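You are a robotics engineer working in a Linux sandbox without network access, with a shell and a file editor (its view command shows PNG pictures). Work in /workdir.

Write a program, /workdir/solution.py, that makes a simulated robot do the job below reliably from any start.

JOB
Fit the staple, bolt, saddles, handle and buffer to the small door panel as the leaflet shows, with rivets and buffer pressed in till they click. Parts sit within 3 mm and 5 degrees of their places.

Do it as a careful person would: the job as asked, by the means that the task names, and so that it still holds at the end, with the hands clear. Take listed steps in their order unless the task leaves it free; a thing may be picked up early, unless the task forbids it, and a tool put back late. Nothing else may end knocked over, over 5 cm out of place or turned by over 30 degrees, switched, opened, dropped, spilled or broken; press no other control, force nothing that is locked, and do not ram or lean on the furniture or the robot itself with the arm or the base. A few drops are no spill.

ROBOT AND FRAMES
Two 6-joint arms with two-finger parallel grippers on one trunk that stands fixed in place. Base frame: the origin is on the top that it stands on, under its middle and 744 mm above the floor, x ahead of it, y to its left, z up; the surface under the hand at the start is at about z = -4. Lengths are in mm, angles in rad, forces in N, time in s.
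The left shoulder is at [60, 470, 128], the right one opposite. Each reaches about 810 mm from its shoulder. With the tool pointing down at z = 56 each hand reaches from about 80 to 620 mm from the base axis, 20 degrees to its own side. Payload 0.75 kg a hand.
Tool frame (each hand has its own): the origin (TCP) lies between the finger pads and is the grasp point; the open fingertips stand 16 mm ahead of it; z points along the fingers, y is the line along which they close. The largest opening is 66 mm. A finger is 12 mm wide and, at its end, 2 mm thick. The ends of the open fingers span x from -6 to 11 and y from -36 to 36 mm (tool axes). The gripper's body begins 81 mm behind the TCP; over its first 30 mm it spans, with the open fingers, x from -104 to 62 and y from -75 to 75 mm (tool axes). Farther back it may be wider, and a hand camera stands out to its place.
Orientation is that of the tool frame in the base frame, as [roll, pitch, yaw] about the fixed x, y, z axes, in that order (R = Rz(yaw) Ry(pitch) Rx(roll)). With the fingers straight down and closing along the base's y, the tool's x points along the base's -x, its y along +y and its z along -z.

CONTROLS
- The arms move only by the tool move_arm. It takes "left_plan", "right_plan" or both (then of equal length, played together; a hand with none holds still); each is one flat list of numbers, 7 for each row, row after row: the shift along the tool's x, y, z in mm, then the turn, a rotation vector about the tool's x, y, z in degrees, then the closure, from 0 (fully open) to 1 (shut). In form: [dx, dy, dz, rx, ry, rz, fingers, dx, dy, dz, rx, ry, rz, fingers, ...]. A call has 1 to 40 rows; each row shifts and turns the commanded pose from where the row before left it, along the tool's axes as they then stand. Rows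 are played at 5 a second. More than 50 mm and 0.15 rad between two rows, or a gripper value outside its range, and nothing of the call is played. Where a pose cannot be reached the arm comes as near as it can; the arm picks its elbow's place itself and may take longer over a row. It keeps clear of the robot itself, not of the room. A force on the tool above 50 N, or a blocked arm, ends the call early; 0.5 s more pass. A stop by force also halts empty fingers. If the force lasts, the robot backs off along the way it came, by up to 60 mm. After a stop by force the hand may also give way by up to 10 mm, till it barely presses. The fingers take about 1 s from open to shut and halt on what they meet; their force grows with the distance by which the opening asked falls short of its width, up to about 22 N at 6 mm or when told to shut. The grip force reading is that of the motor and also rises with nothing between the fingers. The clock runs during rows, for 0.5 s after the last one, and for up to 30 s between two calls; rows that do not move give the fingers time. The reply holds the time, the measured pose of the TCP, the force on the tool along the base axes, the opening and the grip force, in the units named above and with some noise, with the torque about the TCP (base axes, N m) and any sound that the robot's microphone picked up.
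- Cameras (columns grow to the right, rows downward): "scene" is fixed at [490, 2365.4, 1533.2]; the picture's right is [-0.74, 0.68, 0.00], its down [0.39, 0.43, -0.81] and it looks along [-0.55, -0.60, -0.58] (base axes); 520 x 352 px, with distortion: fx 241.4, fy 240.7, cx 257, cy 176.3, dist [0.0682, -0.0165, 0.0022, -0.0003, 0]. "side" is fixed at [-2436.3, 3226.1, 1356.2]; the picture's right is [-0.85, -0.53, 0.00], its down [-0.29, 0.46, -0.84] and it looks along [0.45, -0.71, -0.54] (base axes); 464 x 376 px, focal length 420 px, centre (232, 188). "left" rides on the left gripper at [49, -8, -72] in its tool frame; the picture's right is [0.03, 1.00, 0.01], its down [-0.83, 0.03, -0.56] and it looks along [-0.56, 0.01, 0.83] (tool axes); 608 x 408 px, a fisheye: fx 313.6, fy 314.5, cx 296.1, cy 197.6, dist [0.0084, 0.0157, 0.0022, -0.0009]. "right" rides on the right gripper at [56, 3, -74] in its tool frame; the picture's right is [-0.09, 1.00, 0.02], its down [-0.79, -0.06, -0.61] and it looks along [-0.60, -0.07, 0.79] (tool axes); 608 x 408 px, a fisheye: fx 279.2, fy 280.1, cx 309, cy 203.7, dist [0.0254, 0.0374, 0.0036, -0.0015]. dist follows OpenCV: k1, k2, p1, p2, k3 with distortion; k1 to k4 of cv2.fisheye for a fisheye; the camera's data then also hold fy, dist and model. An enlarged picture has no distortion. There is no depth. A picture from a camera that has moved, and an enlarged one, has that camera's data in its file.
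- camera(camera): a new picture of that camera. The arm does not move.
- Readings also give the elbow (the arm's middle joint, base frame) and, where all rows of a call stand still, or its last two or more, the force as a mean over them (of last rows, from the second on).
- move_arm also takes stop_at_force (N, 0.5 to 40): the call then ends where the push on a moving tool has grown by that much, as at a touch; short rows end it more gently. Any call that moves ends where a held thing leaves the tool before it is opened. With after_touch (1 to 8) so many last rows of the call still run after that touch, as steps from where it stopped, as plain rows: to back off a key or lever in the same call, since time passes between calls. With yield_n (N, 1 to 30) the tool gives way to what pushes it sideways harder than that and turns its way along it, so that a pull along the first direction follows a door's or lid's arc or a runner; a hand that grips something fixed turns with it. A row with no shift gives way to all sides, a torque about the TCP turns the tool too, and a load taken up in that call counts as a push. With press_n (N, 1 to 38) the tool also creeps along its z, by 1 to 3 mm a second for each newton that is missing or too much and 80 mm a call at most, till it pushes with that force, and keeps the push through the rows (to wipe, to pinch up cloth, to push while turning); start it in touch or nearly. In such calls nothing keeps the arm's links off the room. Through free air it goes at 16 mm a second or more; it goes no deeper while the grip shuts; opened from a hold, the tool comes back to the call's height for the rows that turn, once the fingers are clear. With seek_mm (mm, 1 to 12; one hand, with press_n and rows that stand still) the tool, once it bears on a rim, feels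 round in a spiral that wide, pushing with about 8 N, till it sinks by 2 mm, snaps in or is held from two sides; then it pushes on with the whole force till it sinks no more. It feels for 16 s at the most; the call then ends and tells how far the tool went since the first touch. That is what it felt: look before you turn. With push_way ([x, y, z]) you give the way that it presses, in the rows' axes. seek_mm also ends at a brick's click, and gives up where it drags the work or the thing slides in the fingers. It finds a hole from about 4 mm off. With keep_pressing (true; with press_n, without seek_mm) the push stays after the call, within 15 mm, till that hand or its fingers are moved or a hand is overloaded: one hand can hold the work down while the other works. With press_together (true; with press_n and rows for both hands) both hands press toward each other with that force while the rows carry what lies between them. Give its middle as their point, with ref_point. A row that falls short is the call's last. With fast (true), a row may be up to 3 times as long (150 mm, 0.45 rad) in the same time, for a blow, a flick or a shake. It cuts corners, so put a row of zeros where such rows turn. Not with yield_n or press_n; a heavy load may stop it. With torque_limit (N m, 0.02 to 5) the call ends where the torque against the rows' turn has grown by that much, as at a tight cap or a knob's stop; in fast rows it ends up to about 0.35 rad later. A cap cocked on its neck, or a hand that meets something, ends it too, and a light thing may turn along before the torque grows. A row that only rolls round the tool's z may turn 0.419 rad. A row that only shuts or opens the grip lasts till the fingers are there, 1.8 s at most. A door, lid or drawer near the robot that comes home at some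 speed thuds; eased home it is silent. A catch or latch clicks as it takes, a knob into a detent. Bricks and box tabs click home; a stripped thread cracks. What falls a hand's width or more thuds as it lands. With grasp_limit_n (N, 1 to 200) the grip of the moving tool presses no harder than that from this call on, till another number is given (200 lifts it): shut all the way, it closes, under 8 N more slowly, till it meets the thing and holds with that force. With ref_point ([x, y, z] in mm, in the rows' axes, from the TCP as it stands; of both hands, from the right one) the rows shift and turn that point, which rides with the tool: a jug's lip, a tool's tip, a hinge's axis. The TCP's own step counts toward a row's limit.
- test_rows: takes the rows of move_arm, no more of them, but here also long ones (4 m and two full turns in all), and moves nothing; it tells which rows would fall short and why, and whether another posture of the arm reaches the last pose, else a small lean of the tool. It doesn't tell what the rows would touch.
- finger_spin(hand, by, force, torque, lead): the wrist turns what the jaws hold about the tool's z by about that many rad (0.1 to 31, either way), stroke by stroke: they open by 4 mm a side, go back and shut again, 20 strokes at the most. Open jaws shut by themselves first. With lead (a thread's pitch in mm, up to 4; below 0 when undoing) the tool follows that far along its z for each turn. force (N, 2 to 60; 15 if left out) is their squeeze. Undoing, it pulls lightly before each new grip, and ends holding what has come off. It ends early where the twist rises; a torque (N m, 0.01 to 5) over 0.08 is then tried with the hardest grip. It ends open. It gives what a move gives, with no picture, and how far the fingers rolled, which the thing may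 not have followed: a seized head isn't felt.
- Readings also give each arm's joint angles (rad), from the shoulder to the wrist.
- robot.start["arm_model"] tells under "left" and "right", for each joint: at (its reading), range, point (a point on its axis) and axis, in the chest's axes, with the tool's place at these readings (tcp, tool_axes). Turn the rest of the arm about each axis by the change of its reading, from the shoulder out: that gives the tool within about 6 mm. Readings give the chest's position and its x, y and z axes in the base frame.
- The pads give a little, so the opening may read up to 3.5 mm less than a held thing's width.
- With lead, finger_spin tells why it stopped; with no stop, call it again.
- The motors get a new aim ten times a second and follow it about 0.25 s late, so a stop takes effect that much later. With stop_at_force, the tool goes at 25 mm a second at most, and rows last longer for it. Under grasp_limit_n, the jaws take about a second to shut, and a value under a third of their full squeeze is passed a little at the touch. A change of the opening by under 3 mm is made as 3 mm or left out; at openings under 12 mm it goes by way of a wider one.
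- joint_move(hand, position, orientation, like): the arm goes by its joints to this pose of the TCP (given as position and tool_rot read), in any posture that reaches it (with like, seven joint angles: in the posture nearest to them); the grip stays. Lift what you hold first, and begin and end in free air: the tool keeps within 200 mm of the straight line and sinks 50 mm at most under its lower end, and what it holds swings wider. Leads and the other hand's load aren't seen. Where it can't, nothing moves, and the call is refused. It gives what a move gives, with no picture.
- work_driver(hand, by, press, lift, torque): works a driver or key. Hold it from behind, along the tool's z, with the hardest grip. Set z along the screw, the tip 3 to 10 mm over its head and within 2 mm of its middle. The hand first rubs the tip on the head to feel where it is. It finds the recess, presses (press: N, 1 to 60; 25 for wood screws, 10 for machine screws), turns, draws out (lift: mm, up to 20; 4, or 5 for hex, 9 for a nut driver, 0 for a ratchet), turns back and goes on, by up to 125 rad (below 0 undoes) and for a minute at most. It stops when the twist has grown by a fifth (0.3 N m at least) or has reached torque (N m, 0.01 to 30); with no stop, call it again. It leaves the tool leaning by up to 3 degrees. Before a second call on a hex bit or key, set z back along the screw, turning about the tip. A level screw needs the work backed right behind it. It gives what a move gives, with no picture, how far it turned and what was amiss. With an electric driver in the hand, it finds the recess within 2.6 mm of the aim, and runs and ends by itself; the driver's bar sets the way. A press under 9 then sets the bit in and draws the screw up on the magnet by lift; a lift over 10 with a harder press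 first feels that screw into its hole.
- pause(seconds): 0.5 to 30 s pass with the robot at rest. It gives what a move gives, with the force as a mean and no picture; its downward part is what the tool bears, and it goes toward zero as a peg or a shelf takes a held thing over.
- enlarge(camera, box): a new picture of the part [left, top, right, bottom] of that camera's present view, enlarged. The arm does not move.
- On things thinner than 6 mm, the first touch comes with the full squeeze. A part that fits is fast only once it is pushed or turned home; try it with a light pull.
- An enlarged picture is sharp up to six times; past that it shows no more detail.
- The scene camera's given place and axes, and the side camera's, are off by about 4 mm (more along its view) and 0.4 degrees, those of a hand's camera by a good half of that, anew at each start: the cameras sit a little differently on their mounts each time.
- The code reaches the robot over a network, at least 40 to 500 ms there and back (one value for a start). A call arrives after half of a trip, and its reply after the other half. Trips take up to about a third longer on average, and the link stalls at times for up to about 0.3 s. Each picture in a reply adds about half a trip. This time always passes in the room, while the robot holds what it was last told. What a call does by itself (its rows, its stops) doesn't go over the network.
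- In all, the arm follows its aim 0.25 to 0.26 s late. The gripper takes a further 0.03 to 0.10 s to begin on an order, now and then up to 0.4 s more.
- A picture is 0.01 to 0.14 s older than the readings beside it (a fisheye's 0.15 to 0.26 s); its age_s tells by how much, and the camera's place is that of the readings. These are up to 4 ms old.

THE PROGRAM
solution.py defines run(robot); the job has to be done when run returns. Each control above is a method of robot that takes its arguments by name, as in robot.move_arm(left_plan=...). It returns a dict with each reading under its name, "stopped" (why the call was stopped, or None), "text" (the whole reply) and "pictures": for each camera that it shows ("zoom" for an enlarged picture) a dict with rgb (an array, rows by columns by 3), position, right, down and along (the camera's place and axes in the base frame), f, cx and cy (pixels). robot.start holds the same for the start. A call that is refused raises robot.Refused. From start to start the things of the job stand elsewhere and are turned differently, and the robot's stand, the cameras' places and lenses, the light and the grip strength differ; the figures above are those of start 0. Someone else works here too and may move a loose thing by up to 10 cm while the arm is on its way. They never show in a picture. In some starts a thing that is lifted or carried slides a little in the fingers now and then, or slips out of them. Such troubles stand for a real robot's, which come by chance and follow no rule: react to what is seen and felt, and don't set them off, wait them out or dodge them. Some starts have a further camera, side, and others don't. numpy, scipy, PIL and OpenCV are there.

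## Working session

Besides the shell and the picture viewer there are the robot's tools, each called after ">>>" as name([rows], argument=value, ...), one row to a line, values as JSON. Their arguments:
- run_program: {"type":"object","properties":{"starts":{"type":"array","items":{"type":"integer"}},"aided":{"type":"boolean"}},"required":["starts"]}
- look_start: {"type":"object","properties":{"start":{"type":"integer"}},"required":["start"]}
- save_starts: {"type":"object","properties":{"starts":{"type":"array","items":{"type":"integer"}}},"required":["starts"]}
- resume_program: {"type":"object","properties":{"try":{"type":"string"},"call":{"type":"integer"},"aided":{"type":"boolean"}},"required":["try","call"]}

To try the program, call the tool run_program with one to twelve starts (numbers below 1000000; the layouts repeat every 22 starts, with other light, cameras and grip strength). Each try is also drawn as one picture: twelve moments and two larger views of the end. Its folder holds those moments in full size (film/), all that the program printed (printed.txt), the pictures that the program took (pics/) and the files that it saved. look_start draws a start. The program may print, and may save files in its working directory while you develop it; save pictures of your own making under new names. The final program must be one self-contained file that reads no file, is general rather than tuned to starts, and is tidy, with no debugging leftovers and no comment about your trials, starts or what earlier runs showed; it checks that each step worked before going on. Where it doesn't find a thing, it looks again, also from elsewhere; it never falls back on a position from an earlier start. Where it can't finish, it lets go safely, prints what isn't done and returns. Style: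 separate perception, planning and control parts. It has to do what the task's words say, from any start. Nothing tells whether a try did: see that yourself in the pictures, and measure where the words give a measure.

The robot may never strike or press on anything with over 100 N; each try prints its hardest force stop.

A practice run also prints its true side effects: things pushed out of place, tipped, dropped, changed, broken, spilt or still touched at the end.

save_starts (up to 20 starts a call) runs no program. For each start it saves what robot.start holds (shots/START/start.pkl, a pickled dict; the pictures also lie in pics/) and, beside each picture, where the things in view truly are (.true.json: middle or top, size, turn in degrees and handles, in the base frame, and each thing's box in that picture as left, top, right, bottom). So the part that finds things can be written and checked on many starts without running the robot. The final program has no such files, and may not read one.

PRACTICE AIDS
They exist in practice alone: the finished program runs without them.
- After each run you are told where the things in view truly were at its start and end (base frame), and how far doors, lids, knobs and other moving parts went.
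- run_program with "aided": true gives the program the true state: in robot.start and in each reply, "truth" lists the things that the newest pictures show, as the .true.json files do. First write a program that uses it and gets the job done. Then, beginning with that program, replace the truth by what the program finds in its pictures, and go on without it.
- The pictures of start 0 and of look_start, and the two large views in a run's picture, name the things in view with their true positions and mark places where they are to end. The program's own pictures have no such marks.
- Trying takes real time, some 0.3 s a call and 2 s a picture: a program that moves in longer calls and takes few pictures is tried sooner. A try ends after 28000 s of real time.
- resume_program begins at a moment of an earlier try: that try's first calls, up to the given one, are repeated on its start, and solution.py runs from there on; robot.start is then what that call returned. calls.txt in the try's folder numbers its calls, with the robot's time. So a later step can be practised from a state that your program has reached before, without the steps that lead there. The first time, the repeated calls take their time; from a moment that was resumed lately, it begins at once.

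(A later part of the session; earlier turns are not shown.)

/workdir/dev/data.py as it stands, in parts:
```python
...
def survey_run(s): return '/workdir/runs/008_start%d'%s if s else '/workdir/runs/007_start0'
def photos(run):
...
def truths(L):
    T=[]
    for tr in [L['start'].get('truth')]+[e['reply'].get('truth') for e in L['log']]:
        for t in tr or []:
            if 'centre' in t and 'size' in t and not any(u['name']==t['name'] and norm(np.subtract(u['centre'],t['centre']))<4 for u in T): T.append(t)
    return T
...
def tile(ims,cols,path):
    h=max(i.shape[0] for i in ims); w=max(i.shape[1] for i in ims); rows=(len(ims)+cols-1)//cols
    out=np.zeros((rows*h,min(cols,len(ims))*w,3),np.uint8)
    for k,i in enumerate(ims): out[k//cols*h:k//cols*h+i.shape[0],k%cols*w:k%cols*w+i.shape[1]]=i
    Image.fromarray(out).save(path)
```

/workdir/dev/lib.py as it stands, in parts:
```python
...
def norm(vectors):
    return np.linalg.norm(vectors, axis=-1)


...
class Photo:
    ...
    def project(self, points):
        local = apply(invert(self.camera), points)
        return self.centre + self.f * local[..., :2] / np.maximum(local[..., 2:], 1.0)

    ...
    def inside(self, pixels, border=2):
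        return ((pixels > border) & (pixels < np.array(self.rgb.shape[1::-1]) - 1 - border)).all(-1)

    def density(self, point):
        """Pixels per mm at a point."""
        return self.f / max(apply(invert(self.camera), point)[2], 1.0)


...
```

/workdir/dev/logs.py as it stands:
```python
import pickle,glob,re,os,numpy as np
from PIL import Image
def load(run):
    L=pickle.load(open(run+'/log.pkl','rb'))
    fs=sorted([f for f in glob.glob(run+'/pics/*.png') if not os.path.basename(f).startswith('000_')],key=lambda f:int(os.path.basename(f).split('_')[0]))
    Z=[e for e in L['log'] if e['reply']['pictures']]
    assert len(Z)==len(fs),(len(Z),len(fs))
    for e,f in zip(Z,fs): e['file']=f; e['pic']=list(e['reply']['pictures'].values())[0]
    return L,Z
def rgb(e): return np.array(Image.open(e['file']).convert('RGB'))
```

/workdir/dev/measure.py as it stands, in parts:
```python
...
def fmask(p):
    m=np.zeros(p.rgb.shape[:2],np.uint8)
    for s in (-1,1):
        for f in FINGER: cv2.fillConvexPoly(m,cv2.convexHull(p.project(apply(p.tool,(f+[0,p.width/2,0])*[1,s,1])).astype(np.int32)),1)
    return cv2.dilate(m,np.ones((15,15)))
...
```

View /tmp/a.png

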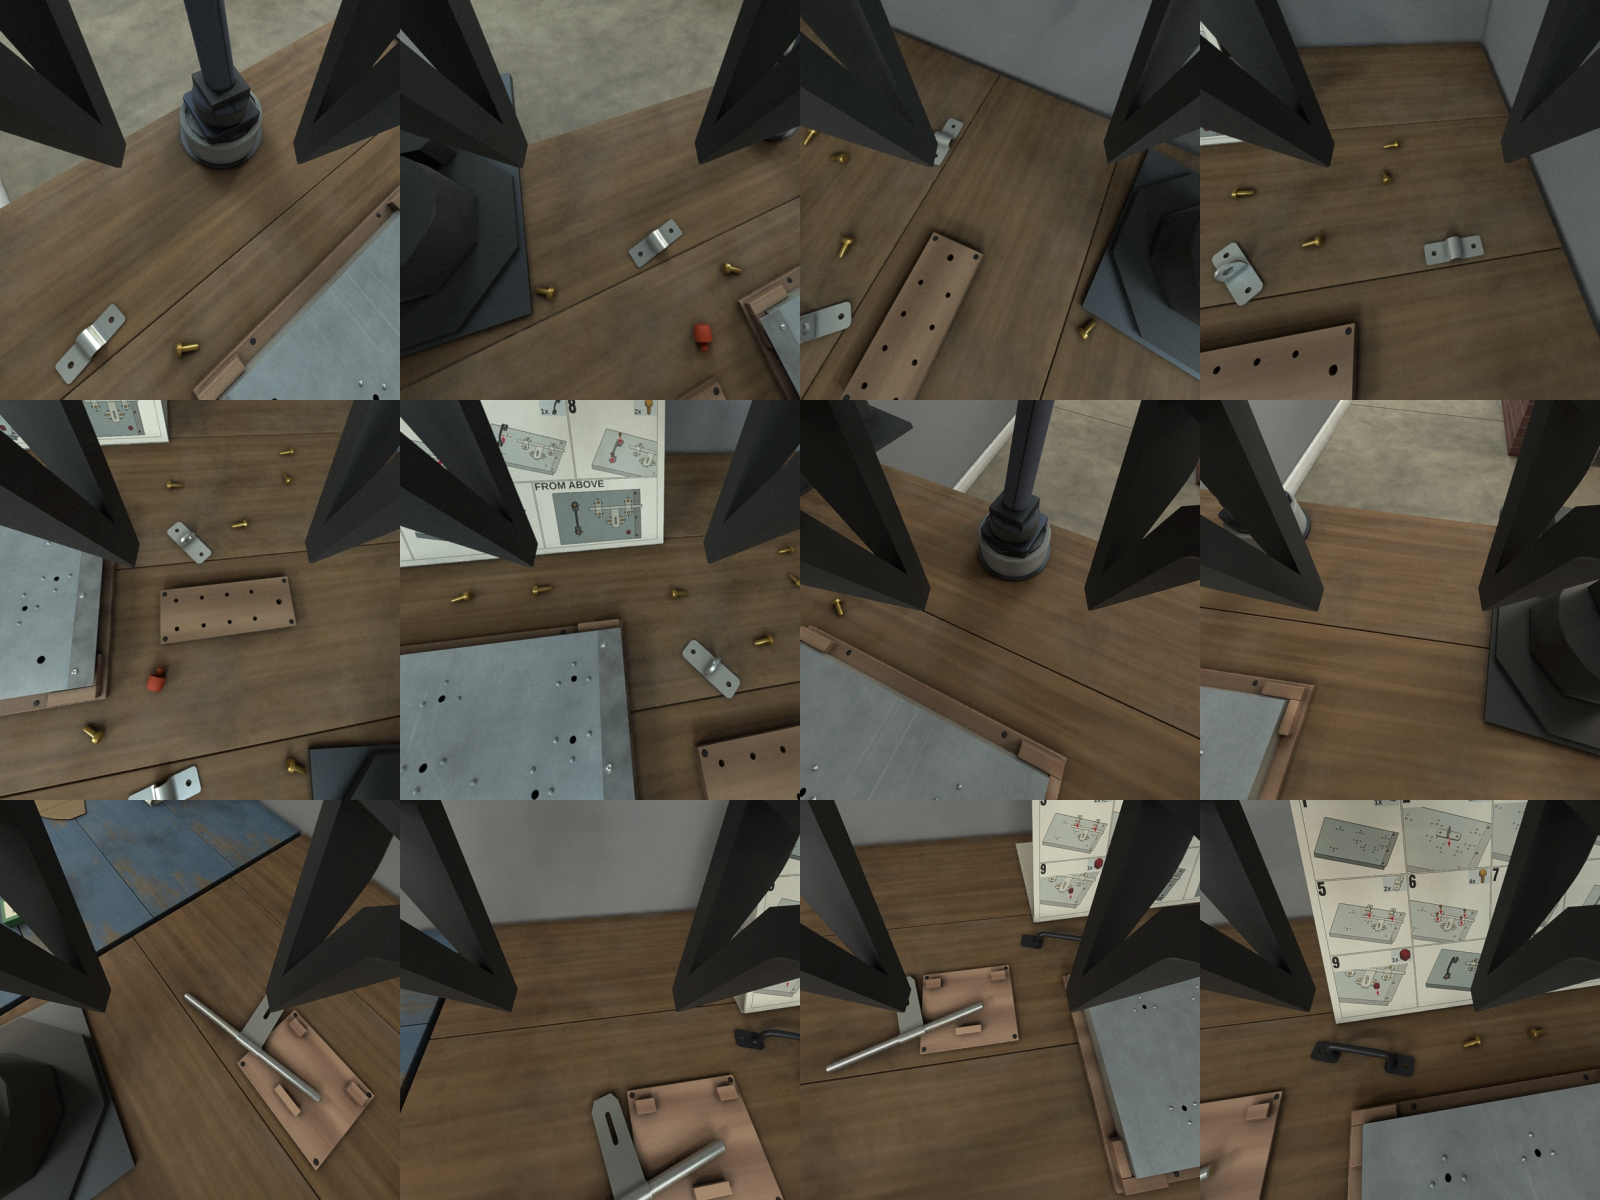

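View /tmp/b.png

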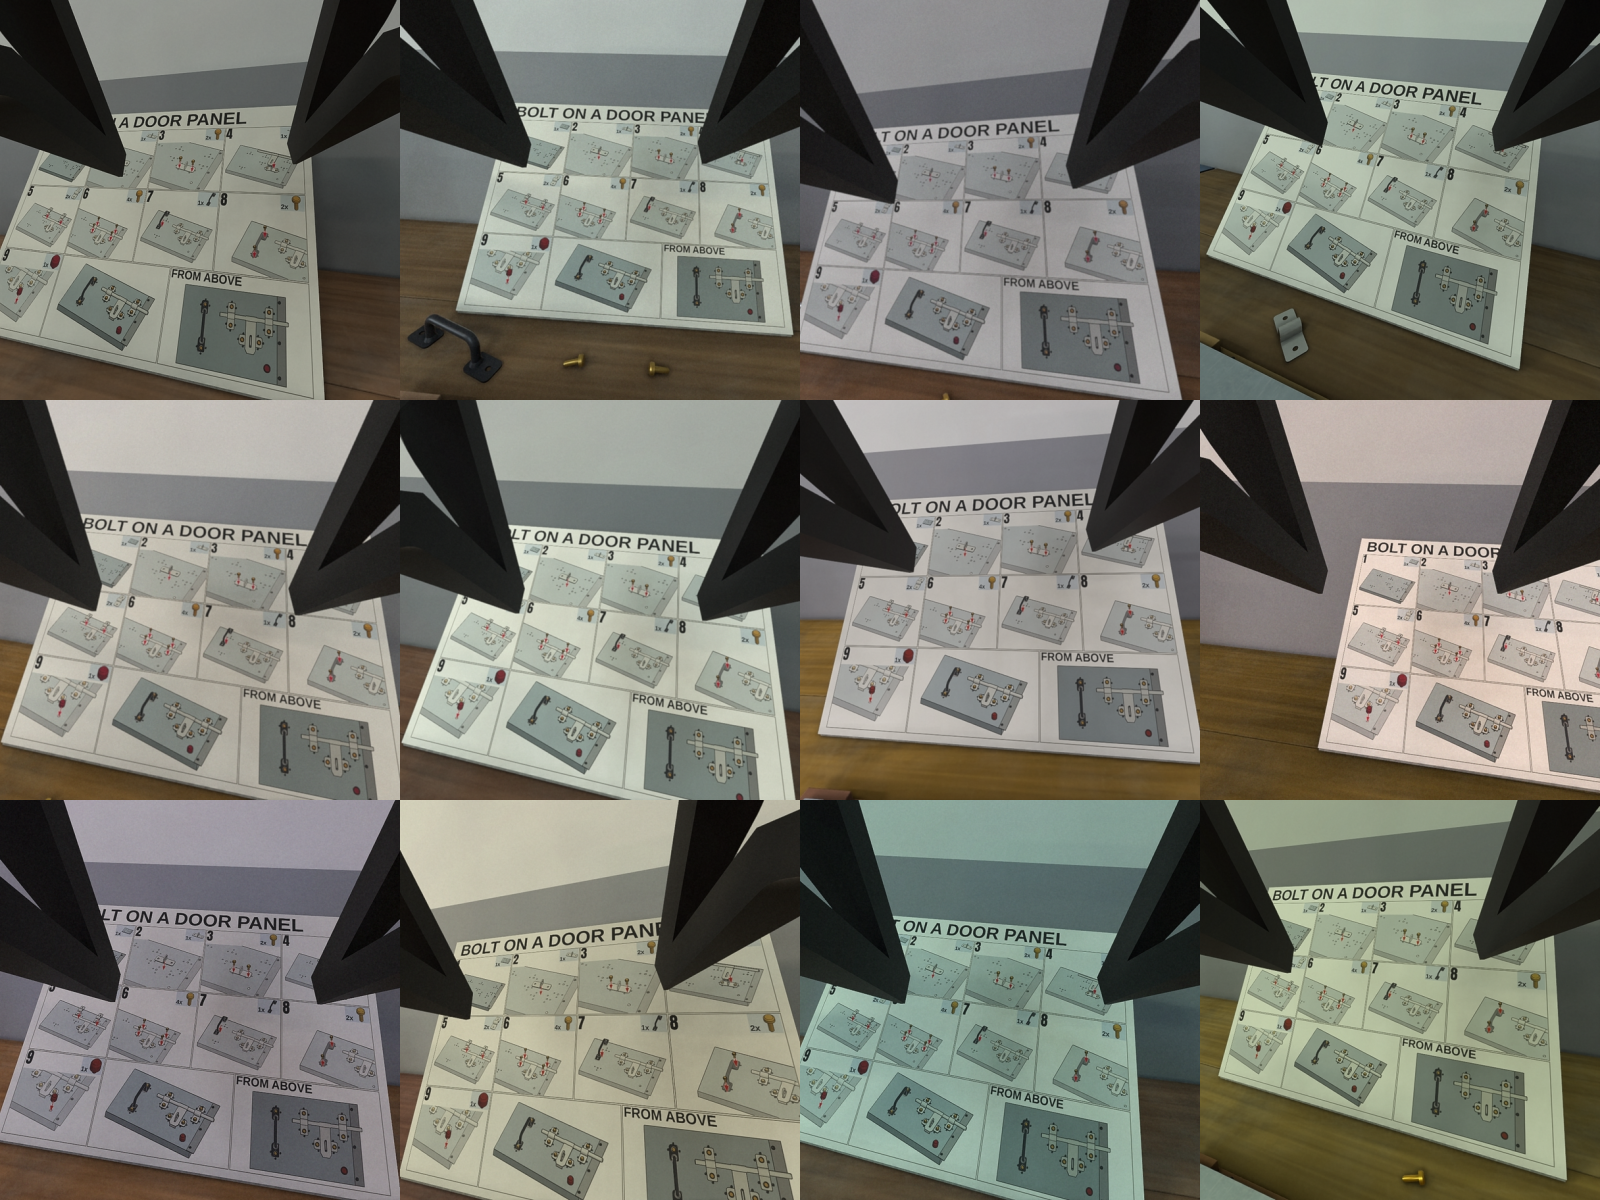

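>>> save_starts(starts=[22,23,24,25,26,27,28,29,30,31,32,33,44,45,46,47,48,49,50,51])

```text
shots/22: start.pkl, pics/000_scene.true.json, pics/000_right.true.json, pics/000_left.true.json, pics/000_side.true.json
shots/23: start.pkl, pics/000_scene.true.json, pics/000_right.true.json, pics/000_left.true.json, pics/000_side.true.json
shots/24: start.pkl, pics/000_scene.true.json, pics/000_right.true.json, pics/000_left.true.json, pics/000_side.true.json
shots/25: start.pkl, pics/000_scene.true.json, pics/000_right.true.json, pics/000_left.true.json, pics/000_side.true.json
shots/26: start.pkl, pics/000_scene.true.json, pics/000_right.true.json, pics/000_left.true.json, pics/000_side.true.json
shots/27: start.pkl, pics/000_scene.true.json, pics/000_right.true.json, pics/000_left.true.json, pics/000_side.true.json
shots/28: start.pkl, pics/000_scene.true.json, pics/000_right.true.json, pics/000_left.true.json, pics/000_side.true.json
shots/29: start.pkl, pics/000_scene.true.json, pics/000_right.true.json, pics/000_left.true.json, pics/000_side.true.json
shots/30: start.pkl, pics/000_scene.true.json, pics/000_right.true.json, pics/000_left.true.json, pics/000_side.true.json
shots/31: start.pkl, pics/000_scene.true.json, pics/000_right.true.json, pics/000_left.true.json, pics/000_side.true.json
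shots/32: start.pkl, pics/000_scene.true.json, pics/000_right.true.json, pics/000_left.true.json, pics/000_side.true.json
shots/33: start.pkl, pics/000_scene.true.json, pics/000_right.true.json, pics/000_left.true.json, pics/000_side.true.json
shots/44: start.pkl, pics/000_scene.true.json, pics/000_right.true.json, pics/000_left.true.json, pics/000_side.true.json
shots/45: start.pkl, pics/000_scene.true.json, pics/000_right.true.json, pics/000_left.true.json, pics/000_side.true.json
shots/46: start.pkl, pics/000_scene.true.json, pics/000_right.true.json, pics/000_left.true.json, pics/000_side.true.json
shots/47: start.pkl, pics/000_scene.true.json, pics/000_right.true.json, pics/000_left.true.json, pics/000_side.true.json
shots/48: start.pkl, pics/000_scene.true.json, pics/000_right.true.json, pics/000_left.true.json, pics/000_side.true.json
shots/49: start.pkl, pics/000_scene.true.json, pics/000_right.true.json, pics/000_left.true.json, pics/000_side.true.json
shots/50: start.pkl, pics/000_scene.true.json, pics/000_right.true.json, pics/000_left.true.json, pics/000_side.true.json
shots/51: start.pkl, pics/000_scene.true.json, pics/000_right.true.json, pics/000_left.true.json, pics/000_side.true.json
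```

```bash
cd /workdir && python3 - <<'E'
import json,glob,numpy as np
def things(s):
    T=[]
    for f in glob.glob(f'shots/{s}/pics/*.true.json'):
        d=json.load(open(f)); d=d if isinstance(d,list) else d.get('things',d)
        for t in d:
            if 'centre' in t and 'size' in t and not any(u['name']==t['name'] and np.linalg.norm(np.subtract(u['centre'],t['centre']))<4 for u in T): T.append(t)
    return T
for s in [0,22,44,1,23,45,2,24,46,3,25,47,4,26,48,5,27,49,6,28,50,7,29,51,8,30,9,31,10,32,11,33]:
    T=things(s); o=[]
    for n in ('small door panel','wide-footed staple','heavy hasp bolt','bolt saddle','pull handle','rubber buffer'):
        for t in T:
            if t['name']==n: o.append('%s(%d,%d y%d t%d)'%(n.split()[-1][:3],*t['centre'][:2],t['yaw'],t['tilt']))
    print(s,' '.join(o),sorted(set(t['tilt'] for t in T if t['name']=='brass rivet')),sum(t['name']=='brass rivet' for t in T))
E
```

```text
0 pan(315,-86 y-94 t0) sta(24,-176 y-69 t0) bol(416,237 y94 t12) sad(279,-486 y-23 t0) sad(398,-383 y-130 t0) han(100,195 y59 t0) buf(195,-282 y107 t90) [79] 7
22 pan(315,-86 y-94 t0) sta(24,-176 y-69 t0) bol(416,237 y94 t12) sad(279,-486 y-23 t0) sad(398,-383 y-130 t0) han(100,195 y59 t0) buf(195,-282 y107 t90) [79] 7
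44 bol(416,237 y94 t12) sad(279,-486 y-23 t0) sad(398,-383 y-130 t0) buf(195,-282 y107 t90) [79] 8
1 sta(396,-223 y-134 t0) bol(365,413 y111 t4) sad(411,-444 y8 t0) sad(139,-220 y-161 t0) han(460,192 y-10 t0) buf(238,-203 y166 t90) [79] 8
23 sta(396,-223 y-134 t0) bol(365,413 y111 t4) sad(411,-444 y8 t0) sad(139,-220 y-161 t0) han(460,192 y-10 t0) buf(238,-203 y166 t90) [79] 6
45 sta(396,-223 y-134 t0) bol(365,413 y111 t4) sad(411,-444 y8 t0) sad(139,-220 y-161 t0) han(460,192 y-10 t0) buf(238,-203 y166 t90) [79] 7
2 sta(261,-213 y-6 t0) bol(513,385 y126 t0) sad(140,-362 y-101 t0) sad(78,-145 y-140 t0) han(124,228 y-92 t0) buf(425,-302 y-69 t90) [79] 8
24 sta(261,-213 y-6 t0) bol(513,385 y126 t0) sad(140,-362 y-101 t0) han(124,228 y-92 t0) buf(425,-302 y-69 t90) [79] 8
46 sta(261,-213 y-6 t0) bol(513,385 y126 t0) sad(140,-362 y-101 t0) sad(78,-145 y-140 t0) han(124,228 y-92 t0) buf(425,-302 y-69 t90) [79] 6
3 sta(329,-250 y-10 t0) bol(409,311 y-75 t0) sad(420,37 y142 t0) sad(436,-359 y151 t0) han(251,272 y37 t0) [79] 6
25 pan(267,-21 y-96 t0) sta(329,-250 y-10 t0) bol(409,311 y-75 t0) sad(420,37 y142 t0) sad(436,-359 y151 t0) han(251,272 y37 t0) [79] 7
47 pan(267,-21 y-96 t0) sta(329,-249 y-10 t0) bol(409,312 y-75 t0) sad(420,37 y142 t0) sad(436,-359 y151 t0) han(251,272 y37 t0) [79] 6
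4 sta(274,-403 y-160 t0) bol(73,206 y-67 t0) sad(403,-237 y-52 t0) han(291,266 y-11 t0) buf(504,-203 y-10 t90) [79] 8
26 sta(274,-403 y-160 t0) bol(73,206 y-67 t0) sad(484,-116 y57 t0) sad(403,-237 y-52 t0) han(291,266 y-11 t0) [79] 8
48 sta(274,-403 y-160 t0) sad(484,-116 y57 t0) sad(403,-237 y-52 t0) han(291,266 y-11 t0) buf(504,-203 y-10 t90) [79] 8
5 pan(328,-23 y-88 t0) sta(366,-347 y-113 t0) bol(427,297 y-167 t3) sad(80,-108 y12 t0) sad(515,-228 y-169 t0) han(112,145 y-151 t0) buf(404,-223 y-135 t90) [79] 8
27 pan(328,-23 y-88 t0) sta(366,-347 y-113 t0) bol(427,297 y-167 t3) sad(80,-108 y12 t0) sad(515,-228 y-169 t0) han(112,145 y-151 t0) buf(404,-223 y-135 t90) [79] 7
49 sta(366,-347 y-113 t0) bol(427,297 y-167 t3) sad(80,-108 y12 t0) sad(515,-228 y-169 t0) han(112,145 y-151 t0) buf(404,-223 y-135 t90) [79] 4
6 pan(266,-11 y-88 t0) sta(455,-334 y-131 t0) bol(302,460 y-159 t0) sad(33,-259 y173 t0) sad(137,-249 y69 t0) han(226,273 y38 t0) buf(357,-243 y-118 t90) [79] 8
28 sta(455,-334 y-131 t0) bol(302,460 y-159 t0) sad(33,-259 y173 t0) sad(137,-249 y69 t0) han(226,273 y38 t0) buf(357,-243 y-118 t90) [79] 8
50 pan(266,-11 y-88 t0) sta(455,-334 y-131 t0) bol(302,460 y-159 t0) sad(33,-259 y173 t0) sad(137,-249 y69 t0) han(226,273 y38 t0) buf(357,-243 y-118 t90) [79] 8
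7 sta(440,-276 y-71 t0) bol(412,294 y118 t4) sad(169,-296 y79 t0) sad(537,-371 y-119 t0) han(183,222 y1 t0) buf(224,-434 y126 t90) [79] 8
29 pan(306,-22 y-86 t0) sta(440,-276 y-71 t0) bol(412,294 y118 t4) sad(169,-296 y79 t0) sad(537,-371 y-119 t0) han(183,222 y1 t0) buf(224,-434 y126 t90) [79] 8
51 pan(306,-22 y-86 t0) sta(440,-276 y-71 t0) bol(412,294 y117 t4) sad(169,-296 y79 t0) sad(537,-371 y-119 t0) han(183,222 y1 t0) buf(224,-434 y126 t90) [79] 8
8 sta(161,-370 y-73 t0) bol(432,306 y94 t6) sad(497,-339 y-128 t0) sad(45,-169 y-136 t0) han(180,282 y-120 t0) buf(196,-215 y35 t90) [79] 7
30 sta(161,-370 y-73 t0) bol(432,306 y94 t6) sad(497,-340 y-128 t0) sad(45,-169 y-136 t0) han(180,282 y-120 t0) buf(196,-215 y35 t90) [79] 7
9 sta(368,-280 y-26 t0) bol(380,296 y-1 t3) sad(226,-506 y-177 t0) sad(39,-288 y149 t0) han(127,245 y156 t0) buf(249,-393 y-31 t90) [79] 7
31 sta(368,-280 y-26 t0) bol(380,296 y-1 t3) sad(226,-506 y-177 t0) han(127,245 y156 t0) buf(249,-393 y-31 t90) [79] 7
10 sta(97,-205 y46 t0) bol(367,419 y-125 t2) sad(341,-416 y-13 t0) sad(457,-242 y-172 t0) han(190,397 y-17 t0) buf(513,-310 y5 t90) [79] 8
32 sta(97,-205 y46 t0) bol(367,419 y-125 t2) sad(341,-416 y-13 t0) sad(457,-242 y-172 t0) han(190,397 y-17 t0) buf(513,-310 y5 t90) [79] 8
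11 sta(90,-279 y-26 t0) bol(490,271 y81 t4) sad(438,-288 y-133 t0) sad(354,-426 y-98 t0) han(236,328 y-112 t0) buf(159,-126 y-54 t90) [79] 8
33 pan(336,-37 y-96 t0) sta(90,-279 y-26 t0) bol(490,271 y81 t4) sad(438,-288 y-133 t0) sad(354,-426 y-98 t0) han(236,328 y-112 t0) buf(159,-126 y-54 t90) [79] 8
```

```bash
cd /workdir && python3 - <<'E'
import sys; sys.path.insert(0,'dev')
from data import *
from measure import fmask
ims=[]
for k in range(12):
    L,cal,P=photos(survey_run(k)); T=truths(L); P=[p for p in P if p.tag=='survey']; M=[fmask(p) for p in P]
    if k==0:
        K=cal.arms['right']; print(K.low,K.high,K.upper,K.fore,K.hand,K.crank,K.sign, P[0].f); print(np.array(L['start']['arm_model']['right']['range']).T)
    row=[]
    for name,n,r in (('brass rivet',8,22),('rubber buffer',1,22),('wide-footed staple',1,45),('bolt saddle',2,45),('pull handle',1,75),('heavy hasp bolt',1,110)):
        c=[]
        for t in T:
            if t['name']!=name: continue
            for p,m in zip(P,M):
                u=p.project(t['centre'])
                if p.inside(u,30) and not m[int(u[1]),int(u[0])]:
                    h=int(r*p.density(t['centre'])); c.append(cv2.resize(cv2.getRectSubPix(p.rgb,(2*h,2*h),tuple(u)),(100,100),interpolation=cv2.INTER_CUBIC)); break
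        row+=(c+[np.zeros((100,100,3),np.uint8)]*n)[:n]
    ims+=row
    print(k,round(cal.scale,3),[np.median(p.rgb[:300].reshape(-1,3),0) for p in (P[3],P[8])])
tile(ims,14,'/tmp/a.png')
E
```

```text
[-2.97 -1.74  0.5  -2.3   0.3  -2.97] [2.97 1.14 2.85 2.3  2.05 2.97] 305.846415705661 299.9779158538175 199.71171723261506 0.19585316624976049 1.0 385.5
[[-3.05 -1.82  0.    0.03 -3.05 -1.83 -3.05]
 [ 3.05  1.22  0.    3.11  3.05  2.2   3.05]]
0 0.958 [array([97., 77., 58.]), array([99., 83., 66.])]
1 0.979 [array([80., 68., 51.]), array([87., 70., 51.])]
2 0.94 [array([81., 61., 48.]), array([98., 73., 58.])]
3 0.929 [array([82., 73., 50.]), array([73., 67., 48.])]
4 0.945 [array([104.,  83.,  50.]), array([128.,  98.,  60.])]
5 0.94 [array([89., 71., 56.]), array([91., 73., 57.])]
6 0.982 [array([106.,  85.,  48.]), array([111.,  86.,  49.])]
7 0.932 [array([95., 74., 40.]), array([114.,  90.,  48.])]
8 1.053 [array([97., 72., 54.]), array([107.,  80.,  60.])]
9 0.975 [array([102.,  77.,  61.]), array([110.,  87.,  71.])]
10 0.978 [array([80., 75., 58.]), array([85., 67., 47.])]
11 0.96 [array([98., 89., 47.]), array([105.,  92.,  49.])]
```

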